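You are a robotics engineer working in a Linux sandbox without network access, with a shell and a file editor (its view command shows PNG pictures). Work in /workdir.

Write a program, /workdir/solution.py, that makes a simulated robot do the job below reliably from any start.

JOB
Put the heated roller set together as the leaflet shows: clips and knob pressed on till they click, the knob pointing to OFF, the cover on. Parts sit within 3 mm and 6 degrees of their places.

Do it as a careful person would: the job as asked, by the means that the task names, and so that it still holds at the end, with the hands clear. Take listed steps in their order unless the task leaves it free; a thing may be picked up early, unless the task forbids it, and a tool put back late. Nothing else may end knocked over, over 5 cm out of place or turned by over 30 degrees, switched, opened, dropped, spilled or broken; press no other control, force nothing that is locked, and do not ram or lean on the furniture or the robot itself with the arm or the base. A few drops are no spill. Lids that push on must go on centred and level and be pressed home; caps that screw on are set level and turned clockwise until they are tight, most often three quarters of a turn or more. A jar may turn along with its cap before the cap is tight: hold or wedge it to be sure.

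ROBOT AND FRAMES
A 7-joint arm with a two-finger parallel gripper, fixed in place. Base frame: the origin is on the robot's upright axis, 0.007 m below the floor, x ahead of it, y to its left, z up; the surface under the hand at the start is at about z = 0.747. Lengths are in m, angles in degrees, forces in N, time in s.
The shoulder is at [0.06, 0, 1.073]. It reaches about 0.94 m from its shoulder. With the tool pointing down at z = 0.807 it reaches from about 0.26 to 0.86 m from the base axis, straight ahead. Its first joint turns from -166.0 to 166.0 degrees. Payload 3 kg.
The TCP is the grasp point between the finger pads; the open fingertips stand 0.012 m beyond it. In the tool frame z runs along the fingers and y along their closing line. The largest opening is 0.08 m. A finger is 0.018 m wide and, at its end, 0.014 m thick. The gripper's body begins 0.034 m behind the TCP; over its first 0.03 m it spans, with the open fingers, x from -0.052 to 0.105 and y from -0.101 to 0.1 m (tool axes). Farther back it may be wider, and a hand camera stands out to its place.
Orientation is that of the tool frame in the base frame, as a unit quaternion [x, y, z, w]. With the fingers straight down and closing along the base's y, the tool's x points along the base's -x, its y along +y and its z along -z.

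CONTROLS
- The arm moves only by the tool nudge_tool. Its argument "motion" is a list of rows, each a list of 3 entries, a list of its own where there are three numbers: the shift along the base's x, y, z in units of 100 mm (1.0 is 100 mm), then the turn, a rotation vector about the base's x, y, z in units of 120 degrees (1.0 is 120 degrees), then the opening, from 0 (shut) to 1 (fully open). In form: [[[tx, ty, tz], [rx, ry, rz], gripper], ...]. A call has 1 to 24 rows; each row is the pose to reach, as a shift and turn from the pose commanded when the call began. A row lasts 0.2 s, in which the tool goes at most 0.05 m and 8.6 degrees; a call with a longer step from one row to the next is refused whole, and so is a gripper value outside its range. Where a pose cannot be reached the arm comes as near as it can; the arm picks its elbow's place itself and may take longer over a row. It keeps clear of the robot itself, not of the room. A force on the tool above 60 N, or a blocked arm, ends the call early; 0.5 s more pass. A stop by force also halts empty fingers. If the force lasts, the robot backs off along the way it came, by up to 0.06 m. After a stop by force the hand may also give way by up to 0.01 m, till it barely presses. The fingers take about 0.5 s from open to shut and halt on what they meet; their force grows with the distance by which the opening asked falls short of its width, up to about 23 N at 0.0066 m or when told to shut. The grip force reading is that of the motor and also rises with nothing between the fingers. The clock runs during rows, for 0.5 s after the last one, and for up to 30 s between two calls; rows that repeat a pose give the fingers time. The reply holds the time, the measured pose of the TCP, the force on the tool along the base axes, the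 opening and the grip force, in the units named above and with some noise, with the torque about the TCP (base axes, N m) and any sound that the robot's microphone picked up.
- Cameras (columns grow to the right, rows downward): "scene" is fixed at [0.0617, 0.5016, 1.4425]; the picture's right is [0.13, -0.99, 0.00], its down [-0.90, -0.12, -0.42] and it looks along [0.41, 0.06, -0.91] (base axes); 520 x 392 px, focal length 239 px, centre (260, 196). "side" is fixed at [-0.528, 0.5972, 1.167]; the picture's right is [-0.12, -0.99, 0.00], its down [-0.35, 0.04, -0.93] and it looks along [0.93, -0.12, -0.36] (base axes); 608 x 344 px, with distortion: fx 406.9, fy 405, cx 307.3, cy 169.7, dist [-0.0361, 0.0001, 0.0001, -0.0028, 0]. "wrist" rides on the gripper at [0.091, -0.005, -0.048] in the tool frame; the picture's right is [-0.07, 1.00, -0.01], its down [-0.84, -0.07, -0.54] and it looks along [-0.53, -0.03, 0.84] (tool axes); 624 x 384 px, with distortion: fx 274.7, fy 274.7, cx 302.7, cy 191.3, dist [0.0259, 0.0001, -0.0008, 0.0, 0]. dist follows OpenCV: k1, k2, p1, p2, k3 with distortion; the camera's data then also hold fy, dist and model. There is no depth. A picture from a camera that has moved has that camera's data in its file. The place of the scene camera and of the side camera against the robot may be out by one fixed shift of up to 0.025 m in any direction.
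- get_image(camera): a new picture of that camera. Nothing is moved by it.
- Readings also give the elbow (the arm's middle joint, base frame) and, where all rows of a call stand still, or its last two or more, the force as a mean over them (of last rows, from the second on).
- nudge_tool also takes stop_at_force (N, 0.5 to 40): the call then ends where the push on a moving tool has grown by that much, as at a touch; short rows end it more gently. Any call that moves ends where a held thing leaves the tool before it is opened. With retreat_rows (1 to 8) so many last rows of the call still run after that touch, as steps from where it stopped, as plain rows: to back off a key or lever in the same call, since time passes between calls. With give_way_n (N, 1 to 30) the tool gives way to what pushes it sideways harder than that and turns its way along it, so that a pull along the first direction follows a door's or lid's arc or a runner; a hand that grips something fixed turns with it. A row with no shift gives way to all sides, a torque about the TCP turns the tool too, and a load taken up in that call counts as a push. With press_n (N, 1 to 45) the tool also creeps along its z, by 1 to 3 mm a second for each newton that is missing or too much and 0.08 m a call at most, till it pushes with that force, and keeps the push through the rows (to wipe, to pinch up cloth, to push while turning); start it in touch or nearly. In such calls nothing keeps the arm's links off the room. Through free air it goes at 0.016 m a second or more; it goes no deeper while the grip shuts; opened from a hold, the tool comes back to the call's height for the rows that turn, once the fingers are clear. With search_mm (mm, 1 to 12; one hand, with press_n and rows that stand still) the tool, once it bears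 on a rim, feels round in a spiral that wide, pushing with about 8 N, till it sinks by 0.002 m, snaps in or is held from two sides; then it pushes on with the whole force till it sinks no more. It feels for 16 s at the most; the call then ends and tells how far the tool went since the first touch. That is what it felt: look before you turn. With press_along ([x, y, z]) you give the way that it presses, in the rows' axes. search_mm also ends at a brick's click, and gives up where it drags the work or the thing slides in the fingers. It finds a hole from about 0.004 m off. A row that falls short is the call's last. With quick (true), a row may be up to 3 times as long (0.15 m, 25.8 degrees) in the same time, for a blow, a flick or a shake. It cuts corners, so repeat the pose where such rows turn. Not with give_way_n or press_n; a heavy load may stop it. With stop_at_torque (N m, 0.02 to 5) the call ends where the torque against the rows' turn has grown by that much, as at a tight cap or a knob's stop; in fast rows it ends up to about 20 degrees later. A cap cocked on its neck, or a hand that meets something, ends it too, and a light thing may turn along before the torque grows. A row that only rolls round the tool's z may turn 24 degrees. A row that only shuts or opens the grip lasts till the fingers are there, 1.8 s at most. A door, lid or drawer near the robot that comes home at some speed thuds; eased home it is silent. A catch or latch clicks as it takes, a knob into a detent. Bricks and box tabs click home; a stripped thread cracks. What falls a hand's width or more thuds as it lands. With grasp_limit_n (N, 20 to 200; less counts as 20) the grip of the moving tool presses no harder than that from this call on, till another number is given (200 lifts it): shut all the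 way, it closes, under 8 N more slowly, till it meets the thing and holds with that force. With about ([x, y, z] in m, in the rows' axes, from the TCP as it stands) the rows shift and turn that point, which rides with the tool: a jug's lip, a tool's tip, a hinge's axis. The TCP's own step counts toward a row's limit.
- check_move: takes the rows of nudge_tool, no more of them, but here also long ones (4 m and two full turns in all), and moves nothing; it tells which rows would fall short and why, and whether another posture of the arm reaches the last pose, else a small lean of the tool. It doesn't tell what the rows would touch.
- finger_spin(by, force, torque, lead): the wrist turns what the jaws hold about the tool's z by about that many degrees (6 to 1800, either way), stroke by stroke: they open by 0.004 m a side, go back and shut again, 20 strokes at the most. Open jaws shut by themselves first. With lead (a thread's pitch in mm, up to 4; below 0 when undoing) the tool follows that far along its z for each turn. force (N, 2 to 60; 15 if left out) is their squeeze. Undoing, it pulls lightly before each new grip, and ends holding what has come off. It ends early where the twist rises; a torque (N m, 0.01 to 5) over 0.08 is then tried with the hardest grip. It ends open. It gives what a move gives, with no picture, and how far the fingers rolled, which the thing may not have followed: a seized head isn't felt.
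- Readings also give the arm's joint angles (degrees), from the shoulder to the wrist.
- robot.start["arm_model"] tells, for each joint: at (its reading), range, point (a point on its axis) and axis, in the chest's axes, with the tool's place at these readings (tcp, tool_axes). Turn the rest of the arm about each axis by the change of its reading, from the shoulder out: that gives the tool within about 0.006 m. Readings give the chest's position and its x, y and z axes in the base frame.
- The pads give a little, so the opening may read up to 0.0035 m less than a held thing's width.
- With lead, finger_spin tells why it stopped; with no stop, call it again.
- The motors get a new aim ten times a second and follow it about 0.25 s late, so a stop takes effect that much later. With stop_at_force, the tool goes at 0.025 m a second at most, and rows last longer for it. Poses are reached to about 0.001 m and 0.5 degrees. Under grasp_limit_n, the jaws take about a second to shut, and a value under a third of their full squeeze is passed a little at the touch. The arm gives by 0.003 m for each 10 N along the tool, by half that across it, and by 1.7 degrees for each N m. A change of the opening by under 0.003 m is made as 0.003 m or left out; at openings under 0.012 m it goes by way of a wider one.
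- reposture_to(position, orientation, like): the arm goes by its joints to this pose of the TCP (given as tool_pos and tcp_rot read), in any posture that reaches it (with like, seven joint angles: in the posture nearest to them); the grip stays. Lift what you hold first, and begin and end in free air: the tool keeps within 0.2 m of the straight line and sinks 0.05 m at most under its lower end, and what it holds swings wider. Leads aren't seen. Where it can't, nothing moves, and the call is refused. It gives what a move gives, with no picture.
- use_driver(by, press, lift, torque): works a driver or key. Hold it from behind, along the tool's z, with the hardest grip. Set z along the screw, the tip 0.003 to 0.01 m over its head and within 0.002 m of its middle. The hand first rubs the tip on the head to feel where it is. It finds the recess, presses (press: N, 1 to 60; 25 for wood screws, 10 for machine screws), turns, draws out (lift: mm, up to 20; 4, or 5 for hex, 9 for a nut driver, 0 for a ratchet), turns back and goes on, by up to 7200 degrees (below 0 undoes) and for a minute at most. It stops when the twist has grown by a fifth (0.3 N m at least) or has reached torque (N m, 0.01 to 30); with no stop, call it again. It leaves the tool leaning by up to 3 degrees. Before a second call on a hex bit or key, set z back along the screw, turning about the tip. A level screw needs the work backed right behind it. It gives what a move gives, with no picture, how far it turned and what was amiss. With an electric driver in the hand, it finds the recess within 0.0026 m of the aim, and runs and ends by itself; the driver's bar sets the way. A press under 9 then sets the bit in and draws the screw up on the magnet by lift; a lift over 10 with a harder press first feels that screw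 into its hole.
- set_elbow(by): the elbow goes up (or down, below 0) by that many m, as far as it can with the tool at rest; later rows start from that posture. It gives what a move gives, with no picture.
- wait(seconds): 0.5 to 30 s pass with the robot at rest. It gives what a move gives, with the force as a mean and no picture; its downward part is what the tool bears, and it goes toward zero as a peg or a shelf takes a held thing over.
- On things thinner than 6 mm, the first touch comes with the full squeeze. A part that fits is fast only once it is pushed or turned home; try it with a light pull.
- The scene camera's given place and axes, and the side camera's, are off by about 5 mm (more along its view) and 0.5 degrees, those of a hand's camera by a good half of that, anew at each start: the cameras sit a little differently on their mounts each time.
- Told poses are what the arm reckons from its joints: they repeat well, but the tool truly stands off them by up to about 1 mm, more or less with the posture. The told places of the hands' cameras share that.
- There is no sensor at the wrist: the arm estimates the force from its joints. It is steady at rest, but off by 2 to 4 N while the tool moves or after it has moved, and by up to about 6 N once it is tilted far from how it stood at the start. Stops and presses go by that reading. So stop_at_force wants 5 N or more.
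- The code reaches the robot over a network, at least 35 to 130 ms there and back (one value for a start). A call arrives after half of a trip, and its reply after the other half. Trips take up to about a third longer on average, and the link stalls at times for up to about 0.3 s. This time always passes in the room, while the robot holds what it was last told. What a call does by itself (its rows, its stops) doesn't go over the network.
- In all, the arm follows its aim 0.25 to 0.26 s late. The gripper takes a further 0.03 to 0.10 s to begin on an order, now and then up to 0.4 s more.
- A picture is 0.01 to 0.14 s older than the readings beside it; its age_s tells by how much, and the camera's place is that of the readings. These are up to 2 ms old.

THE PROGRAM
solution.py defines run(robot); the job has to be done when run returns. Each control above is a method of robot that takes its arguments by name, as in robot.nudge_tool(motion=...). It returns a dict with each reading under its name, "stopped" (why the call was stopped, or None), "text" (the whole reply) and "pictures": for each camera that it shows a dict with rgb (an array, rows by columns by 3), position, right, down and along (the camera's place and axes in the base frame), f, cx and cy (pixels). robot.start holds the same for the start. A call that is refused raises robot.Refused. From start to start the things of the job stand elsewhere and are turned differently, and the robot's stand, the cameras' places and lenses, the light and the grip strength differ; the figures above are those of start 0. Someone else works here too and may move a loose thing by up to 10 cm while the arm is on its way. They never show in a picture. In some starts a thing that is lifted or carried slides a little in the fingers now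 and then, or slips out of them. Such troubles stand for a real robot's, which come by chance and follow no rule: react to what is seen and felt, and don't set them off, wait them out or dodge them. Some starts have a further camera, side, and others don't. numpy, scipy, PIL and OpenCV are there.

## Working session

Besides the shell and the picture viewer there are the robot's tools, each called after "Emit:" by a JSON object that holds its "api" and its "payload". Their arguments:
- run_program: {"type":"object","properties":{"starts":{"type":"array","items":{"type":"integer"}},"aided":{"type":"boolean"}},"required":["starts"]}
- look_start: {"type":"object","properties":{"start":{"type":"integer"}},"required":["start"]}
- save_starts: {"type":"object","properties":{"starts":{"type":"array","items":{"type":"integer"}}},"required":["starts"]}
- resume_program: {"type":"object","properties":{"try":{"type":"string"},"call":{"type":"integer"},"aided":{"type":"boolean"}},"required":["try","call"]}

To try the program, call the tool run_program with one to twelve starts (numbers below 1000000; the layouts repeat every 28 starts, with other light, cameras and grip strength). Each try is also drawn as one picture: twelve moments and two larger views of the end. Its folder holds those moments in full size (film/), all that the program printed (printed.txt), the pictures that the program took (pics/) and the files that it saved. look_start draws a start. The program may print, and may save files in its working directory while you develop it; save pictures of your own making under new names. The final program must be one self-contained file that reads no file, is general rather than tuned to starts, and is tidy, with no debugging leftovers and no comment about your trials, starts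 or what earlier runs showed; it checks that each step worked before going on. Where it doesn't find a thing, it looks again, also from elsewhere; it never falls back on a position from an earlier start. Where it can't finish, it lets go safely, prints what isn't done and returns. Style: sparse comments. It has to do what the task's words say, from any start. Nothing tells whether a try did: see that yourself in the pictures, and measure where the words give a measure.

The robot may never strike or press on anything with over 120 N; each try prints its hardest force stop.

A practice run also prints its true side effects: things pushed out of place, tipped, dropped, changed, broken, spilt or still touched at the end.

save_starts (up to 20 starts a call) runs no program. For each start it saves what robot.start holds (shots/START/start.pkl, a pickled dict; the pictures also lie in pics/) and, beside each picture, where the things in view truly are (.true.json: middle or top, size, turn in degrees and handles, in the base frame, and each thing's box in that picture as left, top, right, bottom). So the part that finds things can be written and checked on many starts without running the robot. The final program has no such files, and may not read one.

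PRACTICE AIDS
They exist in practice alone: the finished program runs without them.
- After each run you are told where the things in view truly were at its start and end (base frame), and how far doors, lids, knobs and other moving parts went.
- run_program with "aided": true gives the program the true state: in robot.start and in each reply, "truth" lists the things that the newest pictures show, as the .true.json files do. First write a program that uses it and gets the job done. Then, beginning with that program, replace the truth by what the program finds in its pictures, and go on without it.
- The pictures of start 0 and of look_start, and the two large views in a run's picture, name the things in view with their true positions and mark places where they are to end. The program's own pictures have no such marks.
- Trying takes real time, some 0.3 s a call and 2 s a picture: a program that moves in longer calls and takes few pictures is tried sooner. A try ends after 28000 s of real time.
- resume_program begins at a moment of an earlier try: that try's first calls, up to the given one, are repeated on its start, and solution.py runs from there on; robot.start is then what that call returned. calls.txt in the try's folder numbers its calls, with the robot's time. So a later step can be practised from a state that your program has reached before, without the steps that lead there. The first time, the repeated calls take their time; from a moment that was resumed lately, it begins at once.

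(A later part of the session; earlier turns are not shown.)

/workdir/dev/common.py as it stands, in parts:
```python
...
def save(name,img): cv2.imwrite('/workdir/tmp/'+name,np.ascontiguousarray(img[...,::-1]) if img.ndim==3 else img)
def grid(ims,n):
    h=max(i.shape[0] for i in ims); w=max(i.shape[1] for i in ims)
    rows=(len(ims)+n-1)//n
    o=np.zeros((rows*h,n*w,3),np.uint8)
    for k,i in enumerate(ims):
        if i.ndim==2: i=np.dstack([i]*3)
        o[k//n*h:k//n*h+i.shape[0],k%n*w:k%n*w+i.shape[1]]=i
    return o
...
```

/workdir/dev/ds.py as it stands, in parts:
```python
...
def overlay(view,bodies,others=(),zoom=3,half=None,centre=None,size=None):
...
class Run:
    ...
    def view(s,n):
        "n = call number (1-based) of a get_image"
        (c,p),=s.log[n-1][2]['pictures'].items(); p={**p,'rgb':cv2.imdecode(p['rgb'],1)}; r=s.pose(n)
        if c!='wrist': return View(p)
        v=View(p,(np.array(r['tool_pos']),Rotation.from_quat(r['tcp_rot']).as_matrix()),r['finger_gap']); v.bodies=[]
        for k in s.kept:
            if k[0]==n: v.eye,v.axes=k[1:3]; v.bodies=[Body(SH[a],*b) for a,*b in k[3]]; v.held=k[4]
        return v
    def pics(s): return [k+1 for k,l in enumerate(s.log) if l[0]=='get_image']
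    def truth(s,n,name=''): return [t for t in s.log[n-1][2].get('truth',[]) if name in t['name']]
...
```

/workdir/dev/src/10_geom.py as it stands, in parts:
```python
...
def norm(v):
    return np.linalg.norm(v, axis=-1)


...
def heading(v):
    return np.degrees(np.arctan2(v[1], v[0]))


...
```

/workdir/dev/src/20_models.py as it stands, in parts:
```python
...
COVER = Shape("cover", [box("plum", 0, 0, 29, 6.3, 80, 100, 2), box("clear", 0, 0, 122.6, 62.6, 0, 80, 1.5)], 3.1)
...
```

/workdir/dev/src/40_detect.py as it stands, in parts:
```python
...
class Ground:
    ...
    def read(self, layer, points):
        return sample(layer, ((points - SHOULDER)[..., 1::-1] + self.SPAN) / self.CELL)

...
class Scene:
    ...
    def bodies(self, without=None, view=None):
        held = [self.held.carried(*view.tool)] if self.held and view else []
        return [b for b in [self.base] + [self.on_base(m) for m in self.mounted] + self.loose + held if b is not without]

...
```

Emit:
{"api": "run_program", "payload": {"starts": [12,24,8,2,16,20], "aided": true}}

```text
start 12: the program ran to its end; ended at 706 s after 476 calls; force stops 0; side effects: none; picture: runs/013_start12/film.png
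truly, at the start (base frame, m): plum roller base middle [0.516, 0.589, 0.773], turned -154.0 degrees; pink set roller middle [0.639, 0.345, 0.765], turned 123.0 degrees; blue set roller middle [0.304, 0.814, 0.765], turned -153.0 degrees; pink set roller middle [0.287, 0.476, 0.765], turned 170.0 degrees; pink set roller middle [0.312, 0.577, 0.765], turned -71.0 degrees; yellow set roller middle [0.293, 0.707, 0.765], turned 151.0 degrees; blue set roller middle [0.14, 0.583, 0.765], turned -7.0 degrees; yellow set roller middle [0.406, 0.757, 0.765], turned -59.0 degrees; blue set roller middle [0.215, 0.567, 0.765], turned 19.0 degrees; yellow set roller middle [0.338, 0.691, 0.765], turned 175.0 degrees; clear roller cover middle [0.891, 0.195, 0.783], turned 130.0 degrees; teal claw clip middle [0.71, 0.101, 0.744], turned -133.0 degrees; teal claw clip middle [0.576, 0.325, 0.744], turned -111.0 degrees; teal claw clip middle [0.568, 0.215, 0.744], turned 141.0 degrees; teal claw clip middle [0.646, 0.108, 0.744], turned -170.0 degrees; cream heat knob middle [0.708, 0.166, 0.742], turned -8.0 degrees
truly, at the end (base frame, m): plum roller base middle [0.492, 0.56, 0.773], turned -153.0 degrees; pink set roller middle [0.491, 0.5, 0.801], turned 149.0 degrees; blue set roller middle [0.543, 0.526, 0.801], turned -156.0 degrees; pink set roller middle [0.44, 0.474, 0.801], turned 151.0 degrees; pink set roller middle [0.593, 0.552, 0.801], turned -89.0 degrees; yellow set roller middle [0.409, 0.521, 0.801], turned -137.0 degrees; blue set roller middle [0.45, 0.542, 0.801], turned -25.0 degrees; yellow set roller middle [0.575, 0.604, 0.801], turned -62.0 degrees; blue set roller middle [0.533, 0.583, 0.801], turned 46.0 degrees; yellow set roller middle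 [0.491, 0.562, 0.801], turned 102.0 degrees; clear roller cover middle [0.503, 0.538, 0.813], turned -153.0 degrees; teal claw clip middle [0.43, 0.604, 0.781], turned 27.0 degrees; teal claw clip middle [0.547, 0.663, 0.781], turned -153.0 degrees; teal claw clip middle [0.508, 0.643, 0.781], turned -153.0 degrees; teal claw clip middle [0.469, 0.624, 0.781], turned 27.0 degrees; cream heat knob middle [0.378, 0.576, 0.774], turned -153.0 degrees
The roller set is put together.

start 24: the program ran to its end; ended at 863 s after 572 calls; force stops 0; side effects: none; picture: runs/013_start24/film.png
truly, at the start (base frame, m): plum roller base middle [0.605, 0.468, 0.783], turned -145.0 degrees; pink set roller middle [0.412, 0.645, 0.775], turned 61.0 degrees; blue set roller middle [0.482, 0.328, 0.775], turned -115.0 degrees; pink set roller middle [0.19, 0.629, 0.775], turned -32.0 degrees; pink set roller middle [0.6, 0.676, 0.775], turned -43.0 degrees; yellow set roller middle [0.271, 0.569, 0.775], turned 99.0 degrees; blue set roller middle [0.485, 0.616, 0.775], turned -172.0 degrees; yellow set roller middle [0.308, 0.697, 0.775], turned 144.0 degrees; blue set roller middle [0.463, 0.555, 0.775], turned 20.0 degrees; yellow set roller middle [0.282, 0.773, 0.775], turned 58.0 degrees; clear roller cover middle [0.881, 0.287, 0.793], turned 140.0 degrees; teal claw clip middle [0.73, 0.263, 0.756], turned -29.0 degrees; teal claw clip middle [0.808, 0.098, 0.756], turned -21.0 degrees; teal claw clip middle [0.764, -0.021, 0.756], turned -88.0 degrees; teal claw clip middle [0.668, 0.18, 0.756], turned 122.0 degrees; cream heat knob middle [0.834, 0.198, 0.754], turned -96.0 degrees
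truly, at the end (base frame, m): plum roller base middle [0.605, 0.468, 0.783], turned -145.0 degrees; pink set roller middle [0.612, 0.41, 0.81], turned 35.0 degrees; blue set roller middle [0.639, 0.495, 0.81], turned -139.0 degrees; pink set roller middle [0.567, 0.38, 0.81], turned -87.0 degrees; pink set roller middle [0.701, 0.473, 0.81], turned -82.0 degrees; yellow set roller middle [0.675, 0.52, 0.81], turned 89.0 degrees; blue set roller middle [0.568, 0.444, 0.81], turned -153.0 degrees; yellow set roller middle [0.603, 0.469, 0.81], turned -105.0 degrees; blue set roller middle [0.656, 0.442, 0.81], turned 10.0 degrees; yellow set roller middle [0.532, 0.418, 0.81], turned -42.0 degrees; clear roller cover middle [0.619, 0.448, 0.821], turned -145.0 degrees; teal claw clip middle [0.642, 0.571, 0.79], turned -145.0 degrees; teal claw clip middle [0.575, 0.524, 0.79], turned 35.0 degrees; teal claw clip middle [0.541, 0.5, 0.79], turned -146.0 degrees; teal claw clip middle [0.608, 0.548, 0.79], turned -144.0 degrees; cream heat knob middle [0.496, 0.467, 0.784], turned -143.0 degrees
The roller set is put together.

start 8: the program ran to its end; ended at 944 s after 579 calls; force stops 0; side effects: none; picture: runs/013_start8/film.png
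truly, at the start (base frame, m): plum roller base middle [0.539, 0.467, 0.771], turned -47.0 degrees; pink set roller middle [0.574, 0.654, 0.763], turned 20.0 degrees; blue set roller middle [0.336, 0.627, 0.763], turned 110.0 degrees; pink set roller middle [0.375, 0.326, 0.763], turned 74.0 degrees; pink set roller middle [0.334, 0.713, 0.763], turned 81.0 degrees; yellow set roller middle [0.201, 0.687, 0.763], turned -30.0 degrees; blue set roller middle [0.517, 0.766, 0.763], turned 95.0 degrees; yellow set roller middle [0.184, 0.567, 0.763], turned -120.0 degrees; blue set roller middle [0.32, 0.494, 0.763], turned -167.0 degrees; yellow set roller middle [0.636, 0.556, 0.763], turned 34.0 degrees; clear roller cover middle [0.86, 0.296, 0.781], turned -19.0 degrees; teal claw clip middle [0.626, 0.238, 0.743], turned -161.0 degrees; teal claw clip middle [0.448, 0.36, 0.743], turned -153.0 degrees; teal claw clip middle [0.574, 0.176, 0.743], turned 147.0 degrees; teal claw clip middle [0.429, 0.269, 0.743], turned 144.0 degrees; cream heat knob middle [0.707, 0.228, 0.74], turned -13.0 degrees
truly, at the end (base frame, m): plum roller base middle [0.539, 0.467, 0.771], turned -46.0 degrees; pink set roller middle [0.518, 0.564, 0.799], turned 63.0 degrees; blue set roller middle [0.506, 0.498, 0.799], turned 93.0 degrees; pink set roller middle [0.635, 0.442, 0.799], turned 73.0 degrees; pink set roller middle [0.596, 0.482, 0.799], turned 80.0 degrees; yellow set roller middle [0.537, 0.466, 0.799], turned -151.0 degrees; blue set roller middle [0.569, 0.432, 0.799], turned 94.0 degrees; yellow set roller middle [0.601, 0.4, 0.799], turned -137.0 degrees; blue set roller middle [0.557, 0.523, 0.799], turned -153.0 degrees; yellow set roller middle [0.474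, 0.532, 0.799], turned 4.0 degrees; clear roller cover middle [0.86, 0.296, 0.781], turned -19.0 degrees; teal claw clip middle [0.516, 0.396, 0.778], turned -46.0 degrees; teal claw clip middle [0.427, 0.489, 0.778], turned 134.0 degrees; teal claw clip middle [0.486, 0.427, 0.778], turned -46.0 degrees; teal claw clip middle [0.456, 0.458, 0.778], turned 134.0 degrees; cream heat knob middle [0.557, 0.355, 0.771], turned -44.0 degrees
Stopped because the cover could not be put on: the part is not where it was. Not put on: 1 x cover.

start 2: the program ran to its end; ended at 1821 s after 989 calls; force stops 0; side effects: none; picture: runs/013_start2/film.png
truly, at the start (base frame, m): plum roller base middle [0.545, 0.375, 0.772], turned 146.0 degrees; pink set roller middle [0.463, 0.571, 0.764], turned -32.0 degrees; blue set roller middle [0.267, 0.649, 0.764], turned 169.0 degrees; pink set roller middle [0.124, 0.578, 0.764], turned -116.0 degrees; pink set roller middle [0.276, 0.534, 0.764], turned -65.0 degrees; yellow set roller middle [0.511, 0.628, 0.764], turned -62.0 degrees; blue set roller middle [0.378, 0.57, 0.764], turned 1.0 degrees; yellow set roller middle [0.372, 0.315, 0.764], turned -61.0 degrees; blue set roller middle [0.293, 0.78, 0.764], turned -112.0 degrees; yellow set roller middle [0.585, 0.509, 0.764], turned 120.0 degrees; clear roller cover middle [0.931, 0.168, 0.782], turned 137.0 degrees; teal claw clip middle [0.75, 0.333, 0.745], turned 150.0 degrees; teal claw clip middle [0.723, 0.149, 0.745], turned 128.0 degrees; teal claw clip middle [0.754, 0.078, 0.745], turned -135.0 degrees; teal claw clip middle [0.664, 0.155, 0.745], turned 37.0 degrees; cream heat knob middle [0.332, 0.492, 0.742], turned 168.0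 degrees
truly, at the end (base frame, m): plum roller base middle [0.543, 0.37, 0.772], turned 144.0 degrees; pink set roller middle [0.579, 0.28, 0.799], turned -52.0 degrees; blue set roller middle [0.508, 0.399, 0.799], turned 132.0 degrees; pink set roller middle [0.447, 0.378, 0.799], turned -123.0 degrees; pink set roller middle [0.491, 0.346, 0.799], turned -102.0 degrees; yellow set roller middle [0.472, 0.425, 0.799], turned -38.0 degrees; blue set roller middle [0.58, 0.346, 0.799], turned -21.0 degrees; yellow set roller middle [0.544, 0.372, 0.799], turned -137.0 degrees; blue set roller middle [0.535, 0.313, 0.799], turned 152.0 degrees; yellow set roller middle [0.616, 0.319, 0.799], turned 54.0 degrees; clear roller cover middle [0.528, 0.35, 0.811], turned 144.0 degrees; teal claw clip middle [0.655, 0.368, 0.78], turned 143.0 degrees; teal claw clip middle [0.588, 0.418, 0.78], turned -35.0 degrees; teal claw clip middle [0.554, 0.442, 0.78], turned -37.0 degrees; teal claw clip middle [0.621, 0.393, 0.78], turned 145.0 degrees; cream heat knob middle [0.507, 0.474, 0.773], turned 143.0 degrees
The roller set is put together.

start 16: the program ran to its end; ended at 943 s after 619 calls; force stops 0; side effects: none; picture: runs/013_start16/film.png
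truly, at the start (base frame, m): plum roller base middle [0.591, 0.358, 0.778], turned -49.0 degrees; pink set roller middle [0.416, 0.273, 0.77], turned 174.0 degrees; blue set roller middle [0.418, 0.363, 0.77], turned 96.0 degrees; pink set roller middle [0.357, 0.547, 0.77], turned -49.0 degrees; pink set roller middle [0.452, 0.629, 0.77], turned -22.0 degrees; yellow set roller middle [0.345, 0.444, 0.77], turned -3.0 degrees; blue set roller middle [0.293, 0.594, 0.77], turned -66.0 degrees; yellow set roller middle [0.371, 0.624, 0.77], turned 15.0 degrees; blue set roller middle [0.604, 0.562, 0.77], turned 117.0 degrees; yellow set roller middle [0.467, 0.578, 0.77], turned -52.0 degrees; clear roller cover middle [0.821, 0.041, 0.788], turned -57.0 degrees; teal claw clip middle [0.725, 0.43, 0.751], turned -142.0 degrees; teal claw clip middle [0.8, 0.217, 0.751], turned 150.0 degrees; teal claw clip middle [0.682, 0.059, 0.751], turned -126.0 degrees; teal claw clip middle [0.603, -0.023, 0.751], turned -51.0 degrees; cream heat knob middle [0.694, -0.077, 0.749], turned 6.0 degrees
truly, at the end (base frame, m): plum roller base middle [0.591, 0.357, 0.778], turned -49.0 degrees; pink set roller middle [0.682, 0.329, 0.804], turned 154.0 degrees; blue set roller middle [0.618, 0.323, 0.804], turned 76.0 degrees; pink set roller middle [0.576, 0.451, 0.804], turned -69.0 degrees; pink set roller middle [0.647, 0.369, 0.804], turned -12.0 degrees; yellow set roller middle [0.59, 0.357, 0.804], turned -97.0 degrees; blue set roller middle [0.561, 0.389, 0.804], turned -86.0 degrees; yellow set roller middle [0.534, 0.423, 0.804], turned -80.0 degrees; blue set roller middle [0.612, 0.411, 0.804], turned 158.0 degrees; yellow set roller middle [0.646, 0.29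, 0.804], turned -41.0 degrees; clear roller cover middle [0.308, 0.608, 0.788], turned 7.0 degrees; teal claw clip middle [0.725, 0.43, 0.751], turned -142.0 degrees; teal claw clip middle [0.565, 0.291, 0.785], turned 131.0 degrees; teal claw clip middle [0.538, 0.322, 0.785], turned -49.0 degrees; teal claw clip middle [0.512, 0.353, 0.785], turned 130.0 degrees; cream heat knob middle [0.694, -0.077, 0.749], turned 6.0 degrees
Stopped because the clip could not be put on: it was moved too often. Not put on: 1 x clip, 1 x knob, 1 x cover.

start 20: the program ran to its end; ended at 786 s after 541 calls; force stops 0; side effects: none; picture: runs/013_start20/film.png
truly, at the start (base frame, m): plum roller base middle [0.604, -0.147, 0.779], turned -10.0 degrees; pink set roller middle [0.687, 0.006, 0.771], turned -82.0 degrees; blue set roller middle [0.72, 0.139, 0.771], turned -59.0 degrees; pink set roller middle [0.602, 0.066, 0.771], turned -96.0 degrees; pink set roller middle [0.586, 0.198, 0.771], turned 95.0 degrees; yellow set roller middle [0.435, 0.12, 0.771], turned 94.0 degrees; blue set roller middle [0.385, -0.115, 0.771], turned -156.0 degrees; yellow set roller middle [0.685, 0.18, 0.771], turned 118.0 degrees; blue set roller middle [0.462, 0.066, 0.771], turned -76.0 degrees; yellow set roller middle [0.553, 0.269, 0.771], turned -144.0 degrees; clear roller cover middle [0.581, -0.376, 0.789], turned -26.0 degrees; teal claw clip middle [0.44, -0.289, 0.752], turned -150.0 degrees; teal claw clip middle [0.547, 0.073, 0.752], turned -154.0 degrees; teal claw clip middle [0.401, -0.23, 0.752], turned 68.0 degrees; teal claw clip middle [0.356, -0.152, 0.752], turned -138.0 degrees; cream heat knob middle [0.321, -0.408, 0.749],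 turned -174.0 degrees
truly, at the end (base frame, m): plum roller base middle [0.604, -0.147, 0.779], turned -10.0 degrees; pink set roller middle [0.693, -0.11, 0.806], turned -93.0 degrees; blue set roller middle [0.56, -0.141, 0.806], turned -129.0 degrees; pink set roller middle [0.639, -0.101, 0.806], turned -121.0 degrees; pink set roller middle [0.532, -0.082, 0.806], turned 55.0 degrees; yellow set roller middle [0.691, -0.163, 0.806], turned -6.0 degrees; blue set roller middle [0.648, -0.156, 0.806], turned -106.0 degrees; yellow set roller middle [0.605, -0.149, 0.806], turned 108.0 degrees; blue set roller middle [0.586, -0.092, 0.806], turned -130.0 degrees; yellow set roller middle [0.516, -0.134, 0.806], turned -154.0 degrees; clear roller cover middle [0.581, -0.376, 0.789], turned -26.0 degrees; teal claw clip middle [0.504, -0.195, 0.786], turned -11.0 degrees; teal claw clip middle [0.627, -0.216, 0.786], turned -9.0 degrees; teal claw clip middle [0.586, -0.209, 0.786], turned -10.0 degrees; teal claw clip middle [0.545, -0.202, 0.786], turned 171.0 degrees; cream heat knob middle [0.683, -0.223, 0.779], turned -11.0 degrees
Stopped because the cover could not be put on: the part is not where it was. Not put on: 1 x cover.
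```

```bash
cd /workdir; for s in 8 20; do echo == $s; grep -n "cover" runs/013_start$s/notes.txt | cut -c1-150 | head -n 16; done; echo == 16; grep -E "plan|SETB|reach|lost|found" runs/013_start16/notes.txt | sed -n 25,60p | cut -c1-150
```

```text
== 8
3:29 found cover 2.29 B(0.8620 0.2931 0.7798 t0 y161)
189:481 plan cover B(0.8620 0.2931 0.7798 t0 y161) P(r0.85 az20 z0.826 tw-39 p28) 9 0 18 P(r0.75 az12 z0.826 tw30 p28) 28
190:483 lost cover 1.26 0.26 B(0.8620 0.2931 0.7798 t0 y161)
191:483 SETBACK cover the part is not where it was
192:485 found cover 2.37 B(0.8603 0.2959 0.7798 t0 y161)
193:486 plan cover B(0.8603 0.2959 0.7798 t0 y161) P(r0.85 az20 z0.826 tw-40 p22) 9 0 18 P(r0.69 az44 z0.857 tw89 p22) None
194:488 lost cover 1.3 0.29 B(0.8603 0.2959 0.7798 t0 y161)
195:488 SETBACK cover the part is not where it was
196:490 found cover 2.36 B(0.8606 0.2957 0.7798 t0 y161)
197:491 plan cover B(0.8606 0.2957 0.7798 t0 y161) P(r0.85 az20 z0.826 tw-40 p22) 9 0 18 P(r0.69 az44 z0.857 tw89 p22) None
198:493 lost cover 1.32 0.27 B(0.8606 0.2957 0.7798 t0 y161)
199:493 SETBACK cover the part is not where it was
200:495 found cover 2.38 B(0.8609 0.2961 0.7798 t0 y161)
201:496 plan cover B(0.8609 0.2961 0.7798 t0 y161) P(r0.85 az20 z0.826 tw-40 p28) 9 0 18 P(r0.75 az12 z0.826 tw30 p28) 28
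202:498 lost cover 1.27 0.29 B(0.8609 0.2961 0.7798 t0 y161)
203:498 SETBACK cover the part is not where it was
== 20
3:28 found cover 2.21 B(0.5777 -0.3773 0.7884 t0 y153)
177:442 plan cover B(0.5807 -0.3762 0.7884 t0 y154) P(r0.64 az-36 z0.833 tw9 p0) 16 0 5 P(r0.56 az-13 z0.863 tw3 p0) None
178:445 lost cover 1.31 0.29 B(0.5807 -0.3762 0.7884 t0 y154)
179:445 SETBACK cover the part is not where it was
180:447 found cover 2.17 B(0.5771 -0.3758 0.7884 t0 y154)
181:448 plan cover B(0.5771 -0.3758 0.7884 t0 y154) P(r0.64 az-36 z0.833 tw10 p0) 16 0 5 P(r0.56 az-13 z0.863 tw3 p0) None
182:450 lost cover 1.24 0.28 B(0.5771 -0.3758 0.7884 t0 y154)
183:450 SETBACK cover the part is not where it was
184:452 found cover 2.27 B(0.5775 -0.3755 0.7884 t0 y153)
185:453 plan cover B(0.5775 -0.3755 0.7884 t0 y153) P(r0.64 az-36 z0.833 tw9 p0) 16 0 5 P(r0.56 az-13 z0.863 tw3 p-0) None
186:455 lost cover 1.27 0.27 B(0.5775 -0.3755 0.7884 t0 y153)
187:455 SETBACK cover the part is not where it was
188:457 found cover 2.2 B(0.5779 -0.3755 0.7884 t0 y153)
189:458 plan cover B(0.5779 -0.3755 0.7884 t0 y153) P(r0.64 az-36 z0.833 tw9 p0) 16 0 5 P(r0.56 az-13 z0.863 tw3 p-0) None
190:460 lost cover 1.25 0.34 B(0.5779 -0.3755 0.7884 t0 y153)
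191:460 SETBACK cover the part is not where it was
== 16
182 plan clip B(0.8011 0.2171 0.7516 t90 y150) P(r0.77 az16 z0.758 tw119 p-15) 20 15 13 P(r0.53 az11 z0.758 tw-60 p-15) -15
197 plan clip B(0.5828 0.0968 0.7516 t90 y-49) P(r0.53 az10 z0.758 tw30 p22) 16 0 7 P(r0.50 az12 z0.762 tw20 p-55) -55
211 plan clip B(0.5448 0.0976 0.7575 t0 y-58) P(r0.49 az11 z0.777 tw-70 p0) 16 0 4 P(r0.58 az30 z0.806 tw101 p0) None
230 plan clip B(0.6842 0.0582 0.7516 t90 y-126) P(r0.63 az5 z0.758 tw33 p15) 20 15 11 P(r0.56 az10 z0.758 tw30 p15) 15
243 plan clip B(0.6099 0.0992 0.7516 t90 y-140) P(r0.56 az10 z0.758 tw-60 p22) 16 0 8 P(r0.52 az61 z0.762 tw20 p-55) -55
258 plan clip B(0.3086 0.4542 0.7575 t0 y-9) P(r0.52 az61 z0.777 tw110 p0) 16 0 4 P(r0.58 az34 z0.806 tw97 p-0) None
286 plan clip B(0.6030 -0.0232 0.7516 t90 y-51) P(r0.54 az-3 z0.758 tw42 p22) 16 0 7 P(r0.52 az61 z0.762 tw20 p-55) -55
300 plan clip B(0.3084 0.4524 0.7575 t0 y-9) P(r0.52 az61 z0.777 tw-70 p0) 16 0 4 P(r0.57 az38 z0.806 tw93 p0) None
303 SETBACK clip the part is not where it was
304 plan clip B(0.3097 0.4599 0.7575 t0 y-2) P(r0.52 az62 z0.777 tw-64 p0) 16 0 4 P(r0.57 az38 z0.806 tw93 p-0) None
338 plan cover B(0.8213 0.0409 0.7883 t0 y124) P(r0.76 az3 z0.833 tw31 p0) 16 0 6 P(r0.74 az8 z0.833 tw30 p0) 0
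351 plan cover B(0.7902 0.1009 0.7883 t0 y128) P(r0.74 az8 z0.833 tw30 p0) 16 0 6 P(r0.74 az8 z0.833 tw30 p0) 0
365 plan cover B(0.7910 0.1001 0.7883 t0 y128) P(r0.74 az8 z0.833 tw30 p0) 16 0 6 P(r0.74 az8 z0.833 tw30 p0) 0
379 plan cover B(0.7902 0.1008 0.7883 t0 y128) P(r0.74 az8 z0.833 tw30 p0) 16 0 6 P(r0.68 az8 z0.833 tw30 p0) 0
393 plan cover B(0.7306 0.1003 0.7883 t0 y129) P(r0.68 az9 z0.833 tw30 p0) 16 0 6 P(r0.68 az8 z0.833 tw30 p0) 0
407 plan cover B(0.7311 0.1011 0.7883 t0 y128) P(r0.68 az9 z0.833 tw30 p0) 16 0 6 P(r0.66 az68 z0.833 tw30 p0) 0
422 plan cover B(0.3098 0.6108 0.7883 t0 y-172) P(r0.66 az68 z0.833 tw30 p0) 16 0 6 P(r0.66 az68 z0.833 tw30 p0) 0
436 plan cover B(0.3096 0.6100 0.7883 t0 y-172) P(r0.66 az68 z0.833 tw30 p0) 16 0 6 P(r0.66 az68 z0.833 tw30 p0) 0
450 plan cover B(0.3098 0.6102 0.7883 t0 y-172) P(r0.66 az68 z0.833 tw30 p0) 16 0 6 P(r0.71 az72 z0.833 tw30 p0) 0
464 plan cover B(0.2799 0.6714 0.7883 t0 y-168) P(r0.71 az72 z0.833 tw30 p0) 16 0 6 P(r0.71 az72 z0.833 tw30 p0) 0
478 plan cover B(0.2789 0.6711 0.7883 t0 y-168) P(r0.71 az72 z0.833 tw30 p0) 16 0 6 P(r0.73 az67 z0.833 tw30 p0) 0
492 plan cover B(0.3402 0.6703 0.7883 t0 y-173) P(r0.73 az67 z0.833 tw30 p0) 16 0 6 P(r0.68 az63 z0.833 tw30 p0) 0
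506 plan cover B(0.3699 0.6109 0.7883 t0 y-177) P(r0.69 az63 z0.833 tw30 p0) 16 0 6 P(r0.73 az67 z0.833 tw30 p0) 0
520 plan cover B(0.3400 0.6702 0.7883 t0 y-173) P(r0.73 az67 z0.833 tw30 p0) 16 0 6 P(r0.62 az63 z0.833 tw30 p0) 0
534 plan cover B(0.3388 0.5513 0.7883 t0 y-177) P(r0.62 az63 z0.833 tw30 p0) 16 0 6 P(r0.62 az63 z0.833 tw30 p0) 0
548 plan cover B(0.3393 0.5507 0.7883 t0 y-177) P(r0.62 az63 z0.833 tw30 p0) 16 0 6 P(r0.72 az77 z0.833 tw30 p0) 0
562 plan cover B(0.2199 0.7003 0.7883 t0 y-163) P(r0.72 az77 z0.833 tw30 p0) 16 0 6 P(r0.71 az72 z0.833 tw30 p0) 0
576 plan cover B(0.2801 0.6706 0.7883 t0 y-168) P(r0.71 az72 z0.833 tw30 p0) 16 0 6 P(r0.64 az73 z0.833 tw30 p0) 0
590 plan cover B(0.2481 0.6108 0.7883 t0 y-167) P(r0.64 az73 z0.833 tw30 p0) 16 0 6 P(r0.68 az63 z0.833 tw30 p0) 0
604 plan cover B(0.3694 0.6104 0.7883 t0 y-177) P(r0.68 az63 z0.833 tw30 p0) 16 0 6 P(r0.66 az68 z0.833 tw30 p0) 0
```

```bash
cd /workdir; for s in 12 24 2; do echo == $s; grep -E "SETB|lost|found|SLID|felt|thud|drawn|real" runs/013_start$s/notes.txt | awk '$1>60' | cut -c1-130; done
```

```text
== 12
187 drawn [-25.5 -31.9 3.1] [8.9 11.2 2.4]
426 lost cover 1.41 0.31 B(0.8888 0.1968 0.7832 t0 y130)
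426 SETBACK cover the part is not where it was
428 found cover 2.37 B(0.8894 0.1948 0.7832 t0 y130)
431 lost cover 1.37 0.28 B(0.8894 0.1948 0.7832 t0 y130)
431 SETBACK cover the part is not where it was
433 found cover 2.38 B(0.8896 0.1956 0.7832 t0 y130)
436 lost cover 1.41 0.28 B(0.8896 0.1956 0.7832 t0 y130)
436 SETBACK cover the part is not where it was
438 found cover 2.37 B(0.8894 0.1949 0.7832 t0 y130)
448 SLID
448 SETBACK cover the part would not go on
452 SLID
465 SLID
476 real 866 cpu 117
== 24
64 SETBACK pink roller a part slipped out of the fingers
67 found pink roller 2.28 B(0.3430 0.4632 0.7642 t90 y85)
77 SLID
84 SETBACK pink roller the part is not where it was
211 HEARD thud
212 SETBACK yellow roller a part slipped out of the fingers
214 found yellow roller 2.37 B(0.3803 0.5624 0.7582 t90 y50)
231 lost yellow roller 0.01 0.2 B(0.3102 0.5214 0.7582 t90 y34)
231 found yellow roller 2.2 B(0.3374 0.5402 0.7582 t90 y34)
231 SETBACK yellow roller the part is not where it was
241 SLID
248 SETBACK yellow roller the part is not where it was
313 SETBACK clip the part is not where it was
487 SLID
550 SLID
563 SLID
572 real 1003 cpu 141
== 2
155 SETBACK yellow roller a part slipped out of the fingers
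160 found yellow roller 2.03 B(0.3727 0.3151 0.7645 t0 y-0)
168 SETBACK yellow roller a part slipped out of the fingers
171 found yellow roller 2.12 B(0.3726 0.3143 0.7645 t0 y-0)
231 SLID
238 SETBACK clip the part is not where it was
264 felt [-6.4 2.8 8.1] [-10.7 -8.7 11.7] None
274 felt [0.0 -0.8 7.6] [1.6 -0.8 0.0] stopped in row 2: it sank and bears again, or is held from two sides; the commanded pose is
282 felt [-5.1 3.3 7.8] [-5.0 -4.5 10.1] None
284 SETBACK clip the part would not go on
316 felt [-1.9 -3.5 7.3] [-3.7 -7.2 2.3] stopped in row 2: it sank and bears again, or is held from two sides; the commanded pose 
318 base lost 0.015 201 0.955
361 SLID
418 SLID
461 SLID
468 SETBACK clip the part is not where it was
503 SETBACK knob a part slipped out of the fingers
505 found knob 2.47 B(0.3603 0.4501 0.7427 t0 y-177)
525 felt [1.5 -3.7 8.8] [1.6 1.5 3.1] None
533 felt [0.5 -1.0 8.9] [-0.1 -0.3 2.9] None
541 felt [0.9 -6.5 8.6] [2.1 1.9 5.8] None
543 SETBACK knob the part would not go on
562 SLID
562 SETBACK knob the part would not go on
591 felt [-4.0 1.5 8.3] [1.1 -3.2 6.4] None
599 felt [-0.2 2.0 8.3] [-0.3 2.4 5.0] None
607 felt [0.7 -4.8 8.2] [3.6 -0.4 5.0] None
609 SETBACK knob the part would not go on
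637 felt [-5.1 -0.4 8.2] [3.0 -3.0 5.9] None
641 SLID
645 felt [-2.9 2.4 8.7] [0.2 -1.5 7.0] None
653 felt [1.6 1.1 8.4] [-0.2 0.5 3.9] None
655 SETBACK knob the part would not go on
683 felt [0.5 -4.9 8.6] [1.8 -1.3 6.0] None
691 felt [1.1 2.2 8.6] [0.1 0.7 6.2] None
699 felt [-2.5 3.1 8.5] [-0.4 -1.7 8.3] None
701 SETBACK knob the part would not go on
729 felt [2.7 -2.8 8.6] [4.5 0.9 7.9] None
731 SLID
737 felt [3.1 -2.8 8.9] [3.0 1.5 6.0] None
745 felt [1.5 -4.7 8.6] [4.3 0.5 5.2] None
747 SETBACK knob the part would not go on
771 SLID
775 felt [1.9 -4.3 9.4] [5.1 -0.8 6.8] None
783 felt [-1.3 -3.1 9.1] [4.9 -3.0 8.4] None
791 felt [0.8 -0.9 9.1] [2.1 -0.8 6.2] None
793 SETBACK knob the part would not go on
807 SETBACK knob the part would not go on
826 SLID
837 felt [-2.1 -4.1 9.1] [3.7 -1.6 5.9] None
845 felt [-2.5 3.6 8.9] [-0.1 -2.1 7.2] None
853 felt [-2.6 3.6 8.7] [-0.9 -2.3 6.7] None
855 SETBACK knob the part would not go on
869 SETBACK knob the part would not go on
899 felt [-3.9 -0.5 8.6] [2.8 -3.4 8.2] None
901 SLID
907 felt [1.2 1.2 8.8] [0.4 1.1 4.0] None
915 felt [1.6 1.6 8.7] [0.0 0.9 5.8] None
917 SETBACK knob the part would not go on
920 HEARD thud
921 SETBACK knob a part slipped out of the fingers
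923 found knob 2.32 B(0.3637 0.3646 0.7427 t0 y168)
969 lost cover 1.26 0.23 B(0.7942 0.1640 0.7826 t0 y132)
969 SETBACK cover the part is not where it was
971 found cover 2.07 B(0.7939 0.1645 0.7826 t0 y146)
980 SLID
989 real 2780 cpu 192
```

View /workdir/runs/013_start12/film.png

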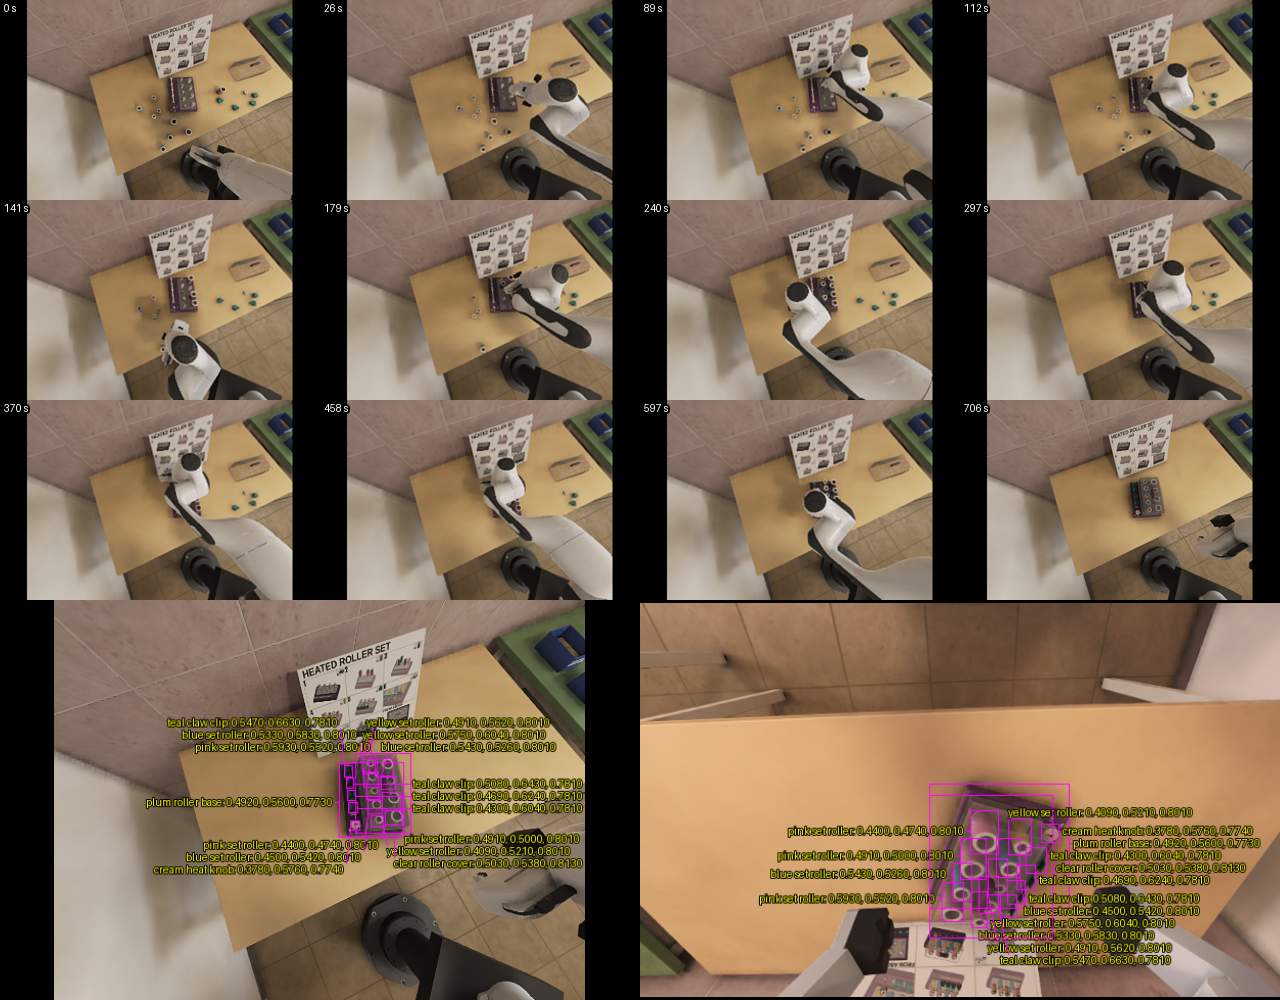

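```bash
cd /workdir/dev; cat > t.py <<'E'
from ds import *
ims=[]
for name,n,m in (('013_start8',488,485),('013_start20',450,447),('013_start12',448,448),('013_start24',563,563)):
    r=Run(name); v=r.view(n); c=[b for b in r.view(m).bodies if b.shape is COVER]
    ims.append(np.ascontiguousarray(overlay(v,c,zoom=1.1)[::-1,::-1]))
save('a.png',grid(ims,2))
E
python t.py; awk '$1>=505 && $1<=545' ../runs/013_start2/notes.txt | cut -c1-170; head -n 2 ../runs/013_start2/notes.txt ../runs/012_start2/notes.txt
```

```text
505 found knob 2.47 B(0.3603 0.4501 0.7427 t0 y-177)
506 plan knob B(0.3603 0.4501 0.7427 t0 y-177) P(r0.54 az57 z0.753 tw82 p-22) 16 0 8 P(r0.65 az47 z0.784 tw52 p-22) None
511 gripped -1.2 [0.0 -0.1 -0.3] [2.0 -0.9 -1.2]
514 held [0.0 0.2 -0.0] -0.1 [-0.9 0.2 -0.2] -8.5 [1.0, 1.0, 1.0] 0.2
516 held [-0.0 -0.1 -0.1] 0.2 [-0.4 -0.1 -0.0] -2 [1.0, 1.0, 1.0] 0.2
518 halt stopped in row 5: the force on the tool changed by as much as was asked; the commanded pos [0.5 0.1 9.6] [1.3 -0.4 2.4]
519 lowered [0.5 0.2 9.1] [2.3 0.2 1.5]
521 held [0.3 -0.1 0.1] 0.4 [-0.1 -0.1 0.1] -2.2 [1.0, 1.0, 1.0] 0.3
523 halt stopped in row 5: the force on the tool changed by as much as was asked; the commanded pos [0.7 1.2 9.4] [2.1 -0.2 -0.8]
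524 lowered [-0.3 0.9 8.8] [2.5 -0.4 -1.6]
525 felt [1.5 -3.7 8.8] [1.6 1.5 3.1] None
527 held [0.2 0.1 -0.1] 0.1 [-0.3 0.0 0.0] -2.4 [1.0, 1.0, 1.0] 0.1
529 held [0.3 0.4 0.0] -0 [-0.5 0.3 0.0] -6.3 [0.86, 1.0, 0.96] 0.4
531 halt stopped in row 5: the force on the tool changed by as much as was asked; the commanded pos [1.0 0.4 9.3] [1.8 -0.1 -1.6]
532 lowered [0.0 -0.2 8.6] [1.7 -0.2 -1.3]
533 felt [0.5 -1.0 8.9] [-0.1 -0.3 2.9] None
535 held [0.6 0.1 -0.6] 0 [-0.3 0.0 -0.6] -6 [0.9, 1.0, 1.0] 0.2
537 held [0.1 -0.1 -0.4] 0.2 [-0.5 -0.1 -0.4] -4.2 [0.91, 1.0, 1.0] 0.3
539 halt stopped in row 5: the force on the tool changed by as much as was asked; the commanded pos [0.3 0.4 9.4] [1.7 -0.8 -1.6]
540 lowered [0.4 0.4 8.9] [1.9 -0.9 -1.7]
541 felt [0.9 -6.5 8.6] [2.1 1.9 5.8] None
543 held [0.4 0.1 -0.4] 0.3 [0.2 0.0 -0.3] -0.6 [0.94, 1.0, 1.0] 0.2
543 SETBACK knob the part would not go on
==> ../runs/013_start2/notes.txt <==
17 coarse B(0.5452 0.3747 0.7752 t0 y146) 0.95 [-0.001 -0.000 -0.000 0.121 0.220 0.081] 0.823
28 fine B(0.5450 0.3752 0.7726 t0 y146) 0.95 [-0.002 -0.000 0.003 0.089 0.196 0.018] 0.852

==> ../runs/012_start2/notes.txt <==
17 coarse B(0.5450 0.3747 0.7752 t0 y146) 0.95 [-0.002 -0.000 -0.000 0.097 0.236 0.085] 0.821
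28 fine B(0.5450 0.3752 0.7729 t0 y146) 0.95 [-0.002 -0.000 0.002 0.079 0.196 0.031] 0.857
```

View /workdir/tmp/a.png

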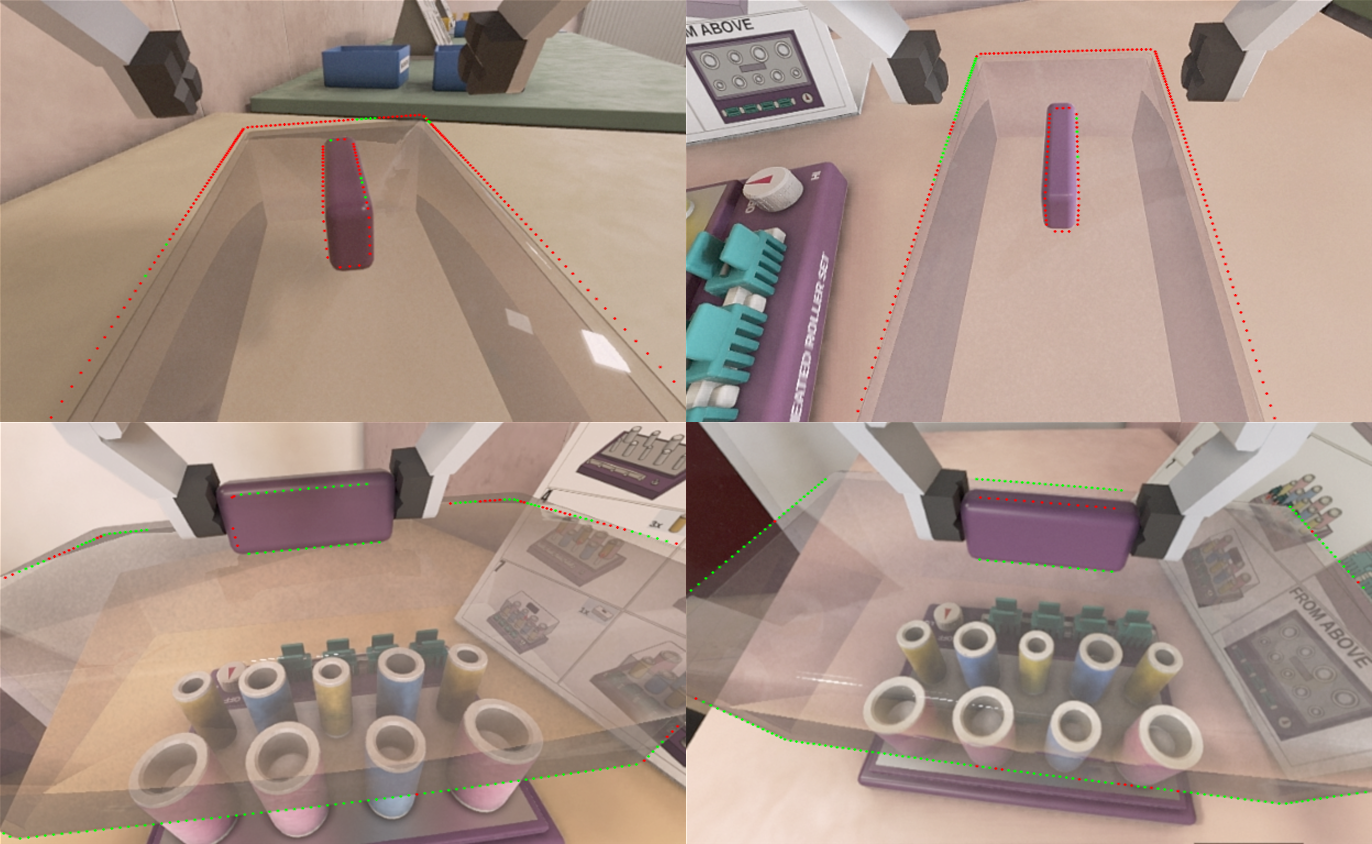

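```bash
cd /workdir/dev; cat > t.py <<'E'
from ds import *
import re
r=Run('013_start2'); N=open(r.dir+'/notes.txt').read().split('\n')
for l in N:
    if ' plan knob' in l or (' plan clip' in l and 'None' in l): print(l[:4],l[l.index('P('):])
    if ' lowered' in l and int(l.split()[0])>240:
        n=int(l.split()[0]); nm='knob' if n>495 else 'clip'; m=max(k for k in r.pics() if k<n); v=r.view(m)
        t=min(r.truth(m,nm),key=lambda t:norm(t['centre']-v.tool[0])); b=r.truth(m,'base')[0]
        if n<330 or 495<n<610 or n>890: print('  ',n,l[12:32],'held err',((v.bodies[-1].middle-t['centre'])*1e3).round(1),'true',t['centre'][:2],t['yaw'],'base',v.bodies[0].p[:2].round(4)*1e3,round(heading(v.bodies[0].R[:,0]),1),b['centre'][:2],b['yaw'])
ims=[]
for n in (516,529,256,260):
    v=r.view(max(k for k in r.pics() if k<=n)); ims.append(np.ascontiguousarray(overlay(v,[v.bodies[0],v.bodies[-1]],v.bodies[1:-1],zoom=1.1)[::-1,::-1]))
save('a.png',grid(ims,2))
E
python t.py
```

```text
235  P(r0.56 az76 z0.771 tw-70 p0) 16 0 4 P(r0.70 az33 z0.801 tw-67 p-0) None
239  P(r0.56 az76 z0.771 tw100 p0) 16 0 4 P(r0.70 az33 z0.801 tw-67 p0) None
   254 [-0.3 0.4 8.1] [1.0  held err [0.8 0.1 0.6] true [0.65, 0.381] 145.0 base [537.9 379.6] 145.7 [0.545, 0.375] 146.0
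   256 [0.7 0.5 7.9] [1.1 - held err [0.8 0.1 0.6] true [0.65, 0.381] 145.0 base [537.9 379.6] 145.7 [0.545, 0.375] 146.0
   261 [0.1 0.1 7.8] [2.2 - held err [0.4 0.2 0.2] true [0.649, 0.382] 145.0 base [538.  379.6] 145.7 [0.545, 0.375] 146.0
   263 [-0.1 0.0 7.9] [1.6  held err [0.4 0.2 0.2] true [0.649, 0.382] 145.0 base [538.  379.6] 145.7 [0.545, 0.375] 146.0
   271 [-0.6 0.3 7.6] [1.1  held err [1.1 0.3 0.4] true [0.648, 0.38] 145.0 base [537.7 378.4] 145.1 [0.544, 0.373] 145.0
   273 [0.9 0.5 7.6] [1.3 - held err [1.1 0.3 0.4] true [0.648, 0.38] 145.0 base [537.7 378.4] 145.1 [0.544, 0.373] 145.0
   279 [-0.0 -0.5 7.6] [0.4 held err [0.8 0.  0.8] true [0.648, 0.379] 145.0 base [537.9 378. ] 145.0 [0.545, 0.373] 145.0
   281 [1.1 0.8 7.6] [0.8 - held err [0.8 0.  0.8] true [0.648, 0.379] 145.0 base [537.9 378. ] 145.0 [0.545, 0.373] 145.0
292  P(r0.59 az77 z0.771 tw29 p0) 16 0 3 P(r0.70 az33 z0.801 tw-68 p0) None
   306 [0.0 0.5 7.4] [1.4 - held err [1.3 0.3 0.3] true [0.649, 0.376] 145.0 base [537.4 377.1] 144.7 [0.544, 0.372] 145.0
   308 [-0.3 -0.1 7.8] [1.8 held err [1.3 0.3 0.3] true [0.649, 0.376] 145.0 base [537.4 377.1] 144.7 [0.544, 0.372] 145.0
   313 [1.1 -0.2 7.5] [0.8  held err [0.6 0.2 0.3] true [0.648, 0.377] 145.0 base [537.7 377.3] 144.7 [0.544, 0.372] 145.0
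   315 [0.0 0.1 7.5] [0.8 - held err [0.6 0.2 0.3] true [0.648, 0.377] 145.0 base [537.7 377.3] 144.7 [0.544, 0.372] 145.0
   322 [0.5 -0.5 0.1] [3.7  held err [ 1.1 -0.3  0.2] true [0.654, 0.369] 144.0 base [543.1 370.2] 143.9 [0.543, 0.37] 144.0
365  P(r0.56 az76 z0.771 tw-70 p0) 16 0 4 P(r0.69 az35 z0.801 tw109 p0) None
422  P(r0.56 az14 z0.771 tw70 p0) 16 0 4 P(r0.67 az38 z0.801 tw105 p0) None
465  P(r0.56 az14 z0.771 tw70 p0) 16 0 4 P(r0.66 az42 z0.801 tw102 p0) None
469  P(r0.57 az13 z0.771 tw78 p0) 16 0 4 P(r0.66 az42 z0.801 tw102 p-0) None
496  P(r0.56 az61 z0.753 tw66 p-8) 16 0 5 P(r0.65 az47 z0.784 tw52 p-8) None
506  P(r0.54 az57 z0.753 tw82 p-22) 16 0 8 P(r0.65 az47 z0.784 tw52 p-22) None
   519 [0.5 0.2 9.1] [2.3 0 held err [ 0.   0.5 -0.1] true [0.506, 0.475] -97.0 base [543.4 370.5] 144.0 [0.543, 0.37] 144.0
   524 [-0.3 0.9 8.8] [2.5  held err [-0.5  0.9  1. ] true [0.507, 0.474] -97.0 base [543.5 370.5] 143.9 [0.543, 0.37] 144.0
   532 [0.0 -0.2 8.6] [1.7  held err [0.4 1.1 0.1] true [0.506, 0.474] -98.0 base [543.1 370.4] 143.9 [0.543, 0.37] 144.0
   540 [0.4 0.4 8.9] [1.9 - held err [0.  1.1 0.1] true [0.507, 0.474] -97.0 base [543.3 370.6] 143.9 [0.543, 0.37] 144.0
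551  P(r0.58 az64 z0.753 tw12 p-8) 16 0 4 P(r0.65 az47 z0.784 tw52 p-8) None
571  P(r0.58 az64 z0.753 tw47 p-8) 16 0 5 P(r0.65 az47 z0.784 tw52 p-8) None
   585 [0.2 -0.3 8.8] [0.7  held err [0.3 1.3 0.3] true [0.507, 0.474] -104.0 base [543.6 370.5] 143.9 [0.543, 0.37] 144.0
   590 [0.6 0.3 8.6] [1.7 0 held err [-0.1  1.2  0.4] true [0.507, 0.473] -104.0 base [543.6 370.5] 143.9 [0.543, 0.37] 144.0
   598 [-0.8 -0.0 8.4] [2.0 held err [ 0.4  1.5 -0.1] true [0.507, 0.474] -105.0 base [543.6 370.5] 143.9 [0.543, 0.37] 144.0
   606 [0.1 0.5 8.2] [1.2 0 held err [ 0.5  0.8 -0.3] true [0.507, 0.474] -104.0 base [543.6 370.5] 143.9 [0.543, 0.37] 144.0
617  P(r0.55 az70 z0.753 tw19 p-8) 16 0 4 P(r0.65 az47 z0.784 tw52 p-8) None
663  P(r0.55 az70 z0.753 tw33 p-8) 16 0 5 P(r0.65 az47 z0.784 tw52 p-8) None
709  P(r0.52 az62 z0.753 tw26 p-8) 16 0 4 P(r0.65 az47 z0.784 tw52 p-8) None
755  P(r0.61 az72 z0.753 tw38 p-8) 16 0 5 P(r0.65 az47 z0.784 tw52 p-8) None
801  P(r0.61 az59 z0.753 tw36 p-8) 16 0 5 P(r0.65 az47 z0.784 tw52 p-8) None
816  P(r0.60 az77 z0.753 tw8 p-8) 16 0 5 P(r0.65 az47 z0.784 tw52 p-8) None
863  P(r0.58 az64 z0.753 tw31 p-8) 16 0 5 P(r0.65 az47 z0.784 tw52 p-8) None
878  P(r0.63 az67 z0.753 tw3 p-8) 16 0 5 P(r0.65 az47 z0.784 tw52 p-8) None
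   893 [-0.6 0.4 8.9] [1.6  held err [0.6 0.9 0.8] true [0.506, 0.474] -116.0 base [543.6 370.6] 143.8 [0.543, 0.37] 144.0
   898 [0.2 0.5 8.7] [2.9 - held err [ 0.3  1.1 -0.3] true [0.506, 0.474] -117.0 base [543.6 370.6] 143.8 [0.543, 0.37] 144.0
   906 [0.0 0.8 8.9] [2.5 - held err [-0.5  2.1  0.5] true [0.508, 0.474] -117.0 base [543.6 370.6] 143.8 [0.543, 0.37] 144.0
   914 [0.4 0.3 8.9] [0.9 - held err [-0.3  1.2 -0.3] true [0.507, 0.474] -116.0 base [543.6 370.6] 143.8 [0.543, 0.37] 144.0
924  P(r0.47 az50 z0.753 tw88 p-8) 16 0 7 P(r0.65 az47 z0.784 tw67 p-8) None
   936 [0.2 0.1 0.6] [2.0 - held err [0.6 0.8 0.6] true [0.506, 0.474] 143.0 base [543.4 370.7] 143.8 [0.543, 0.37] 144.0
   984 [0.4 -0.6 -1.3] [2.0 held err [  21.6 -124.6  112. ] true [0.507, 0.475] 143.0 base [543.8 370.5] 143.8 [0.543, 0.37] 144.0
```

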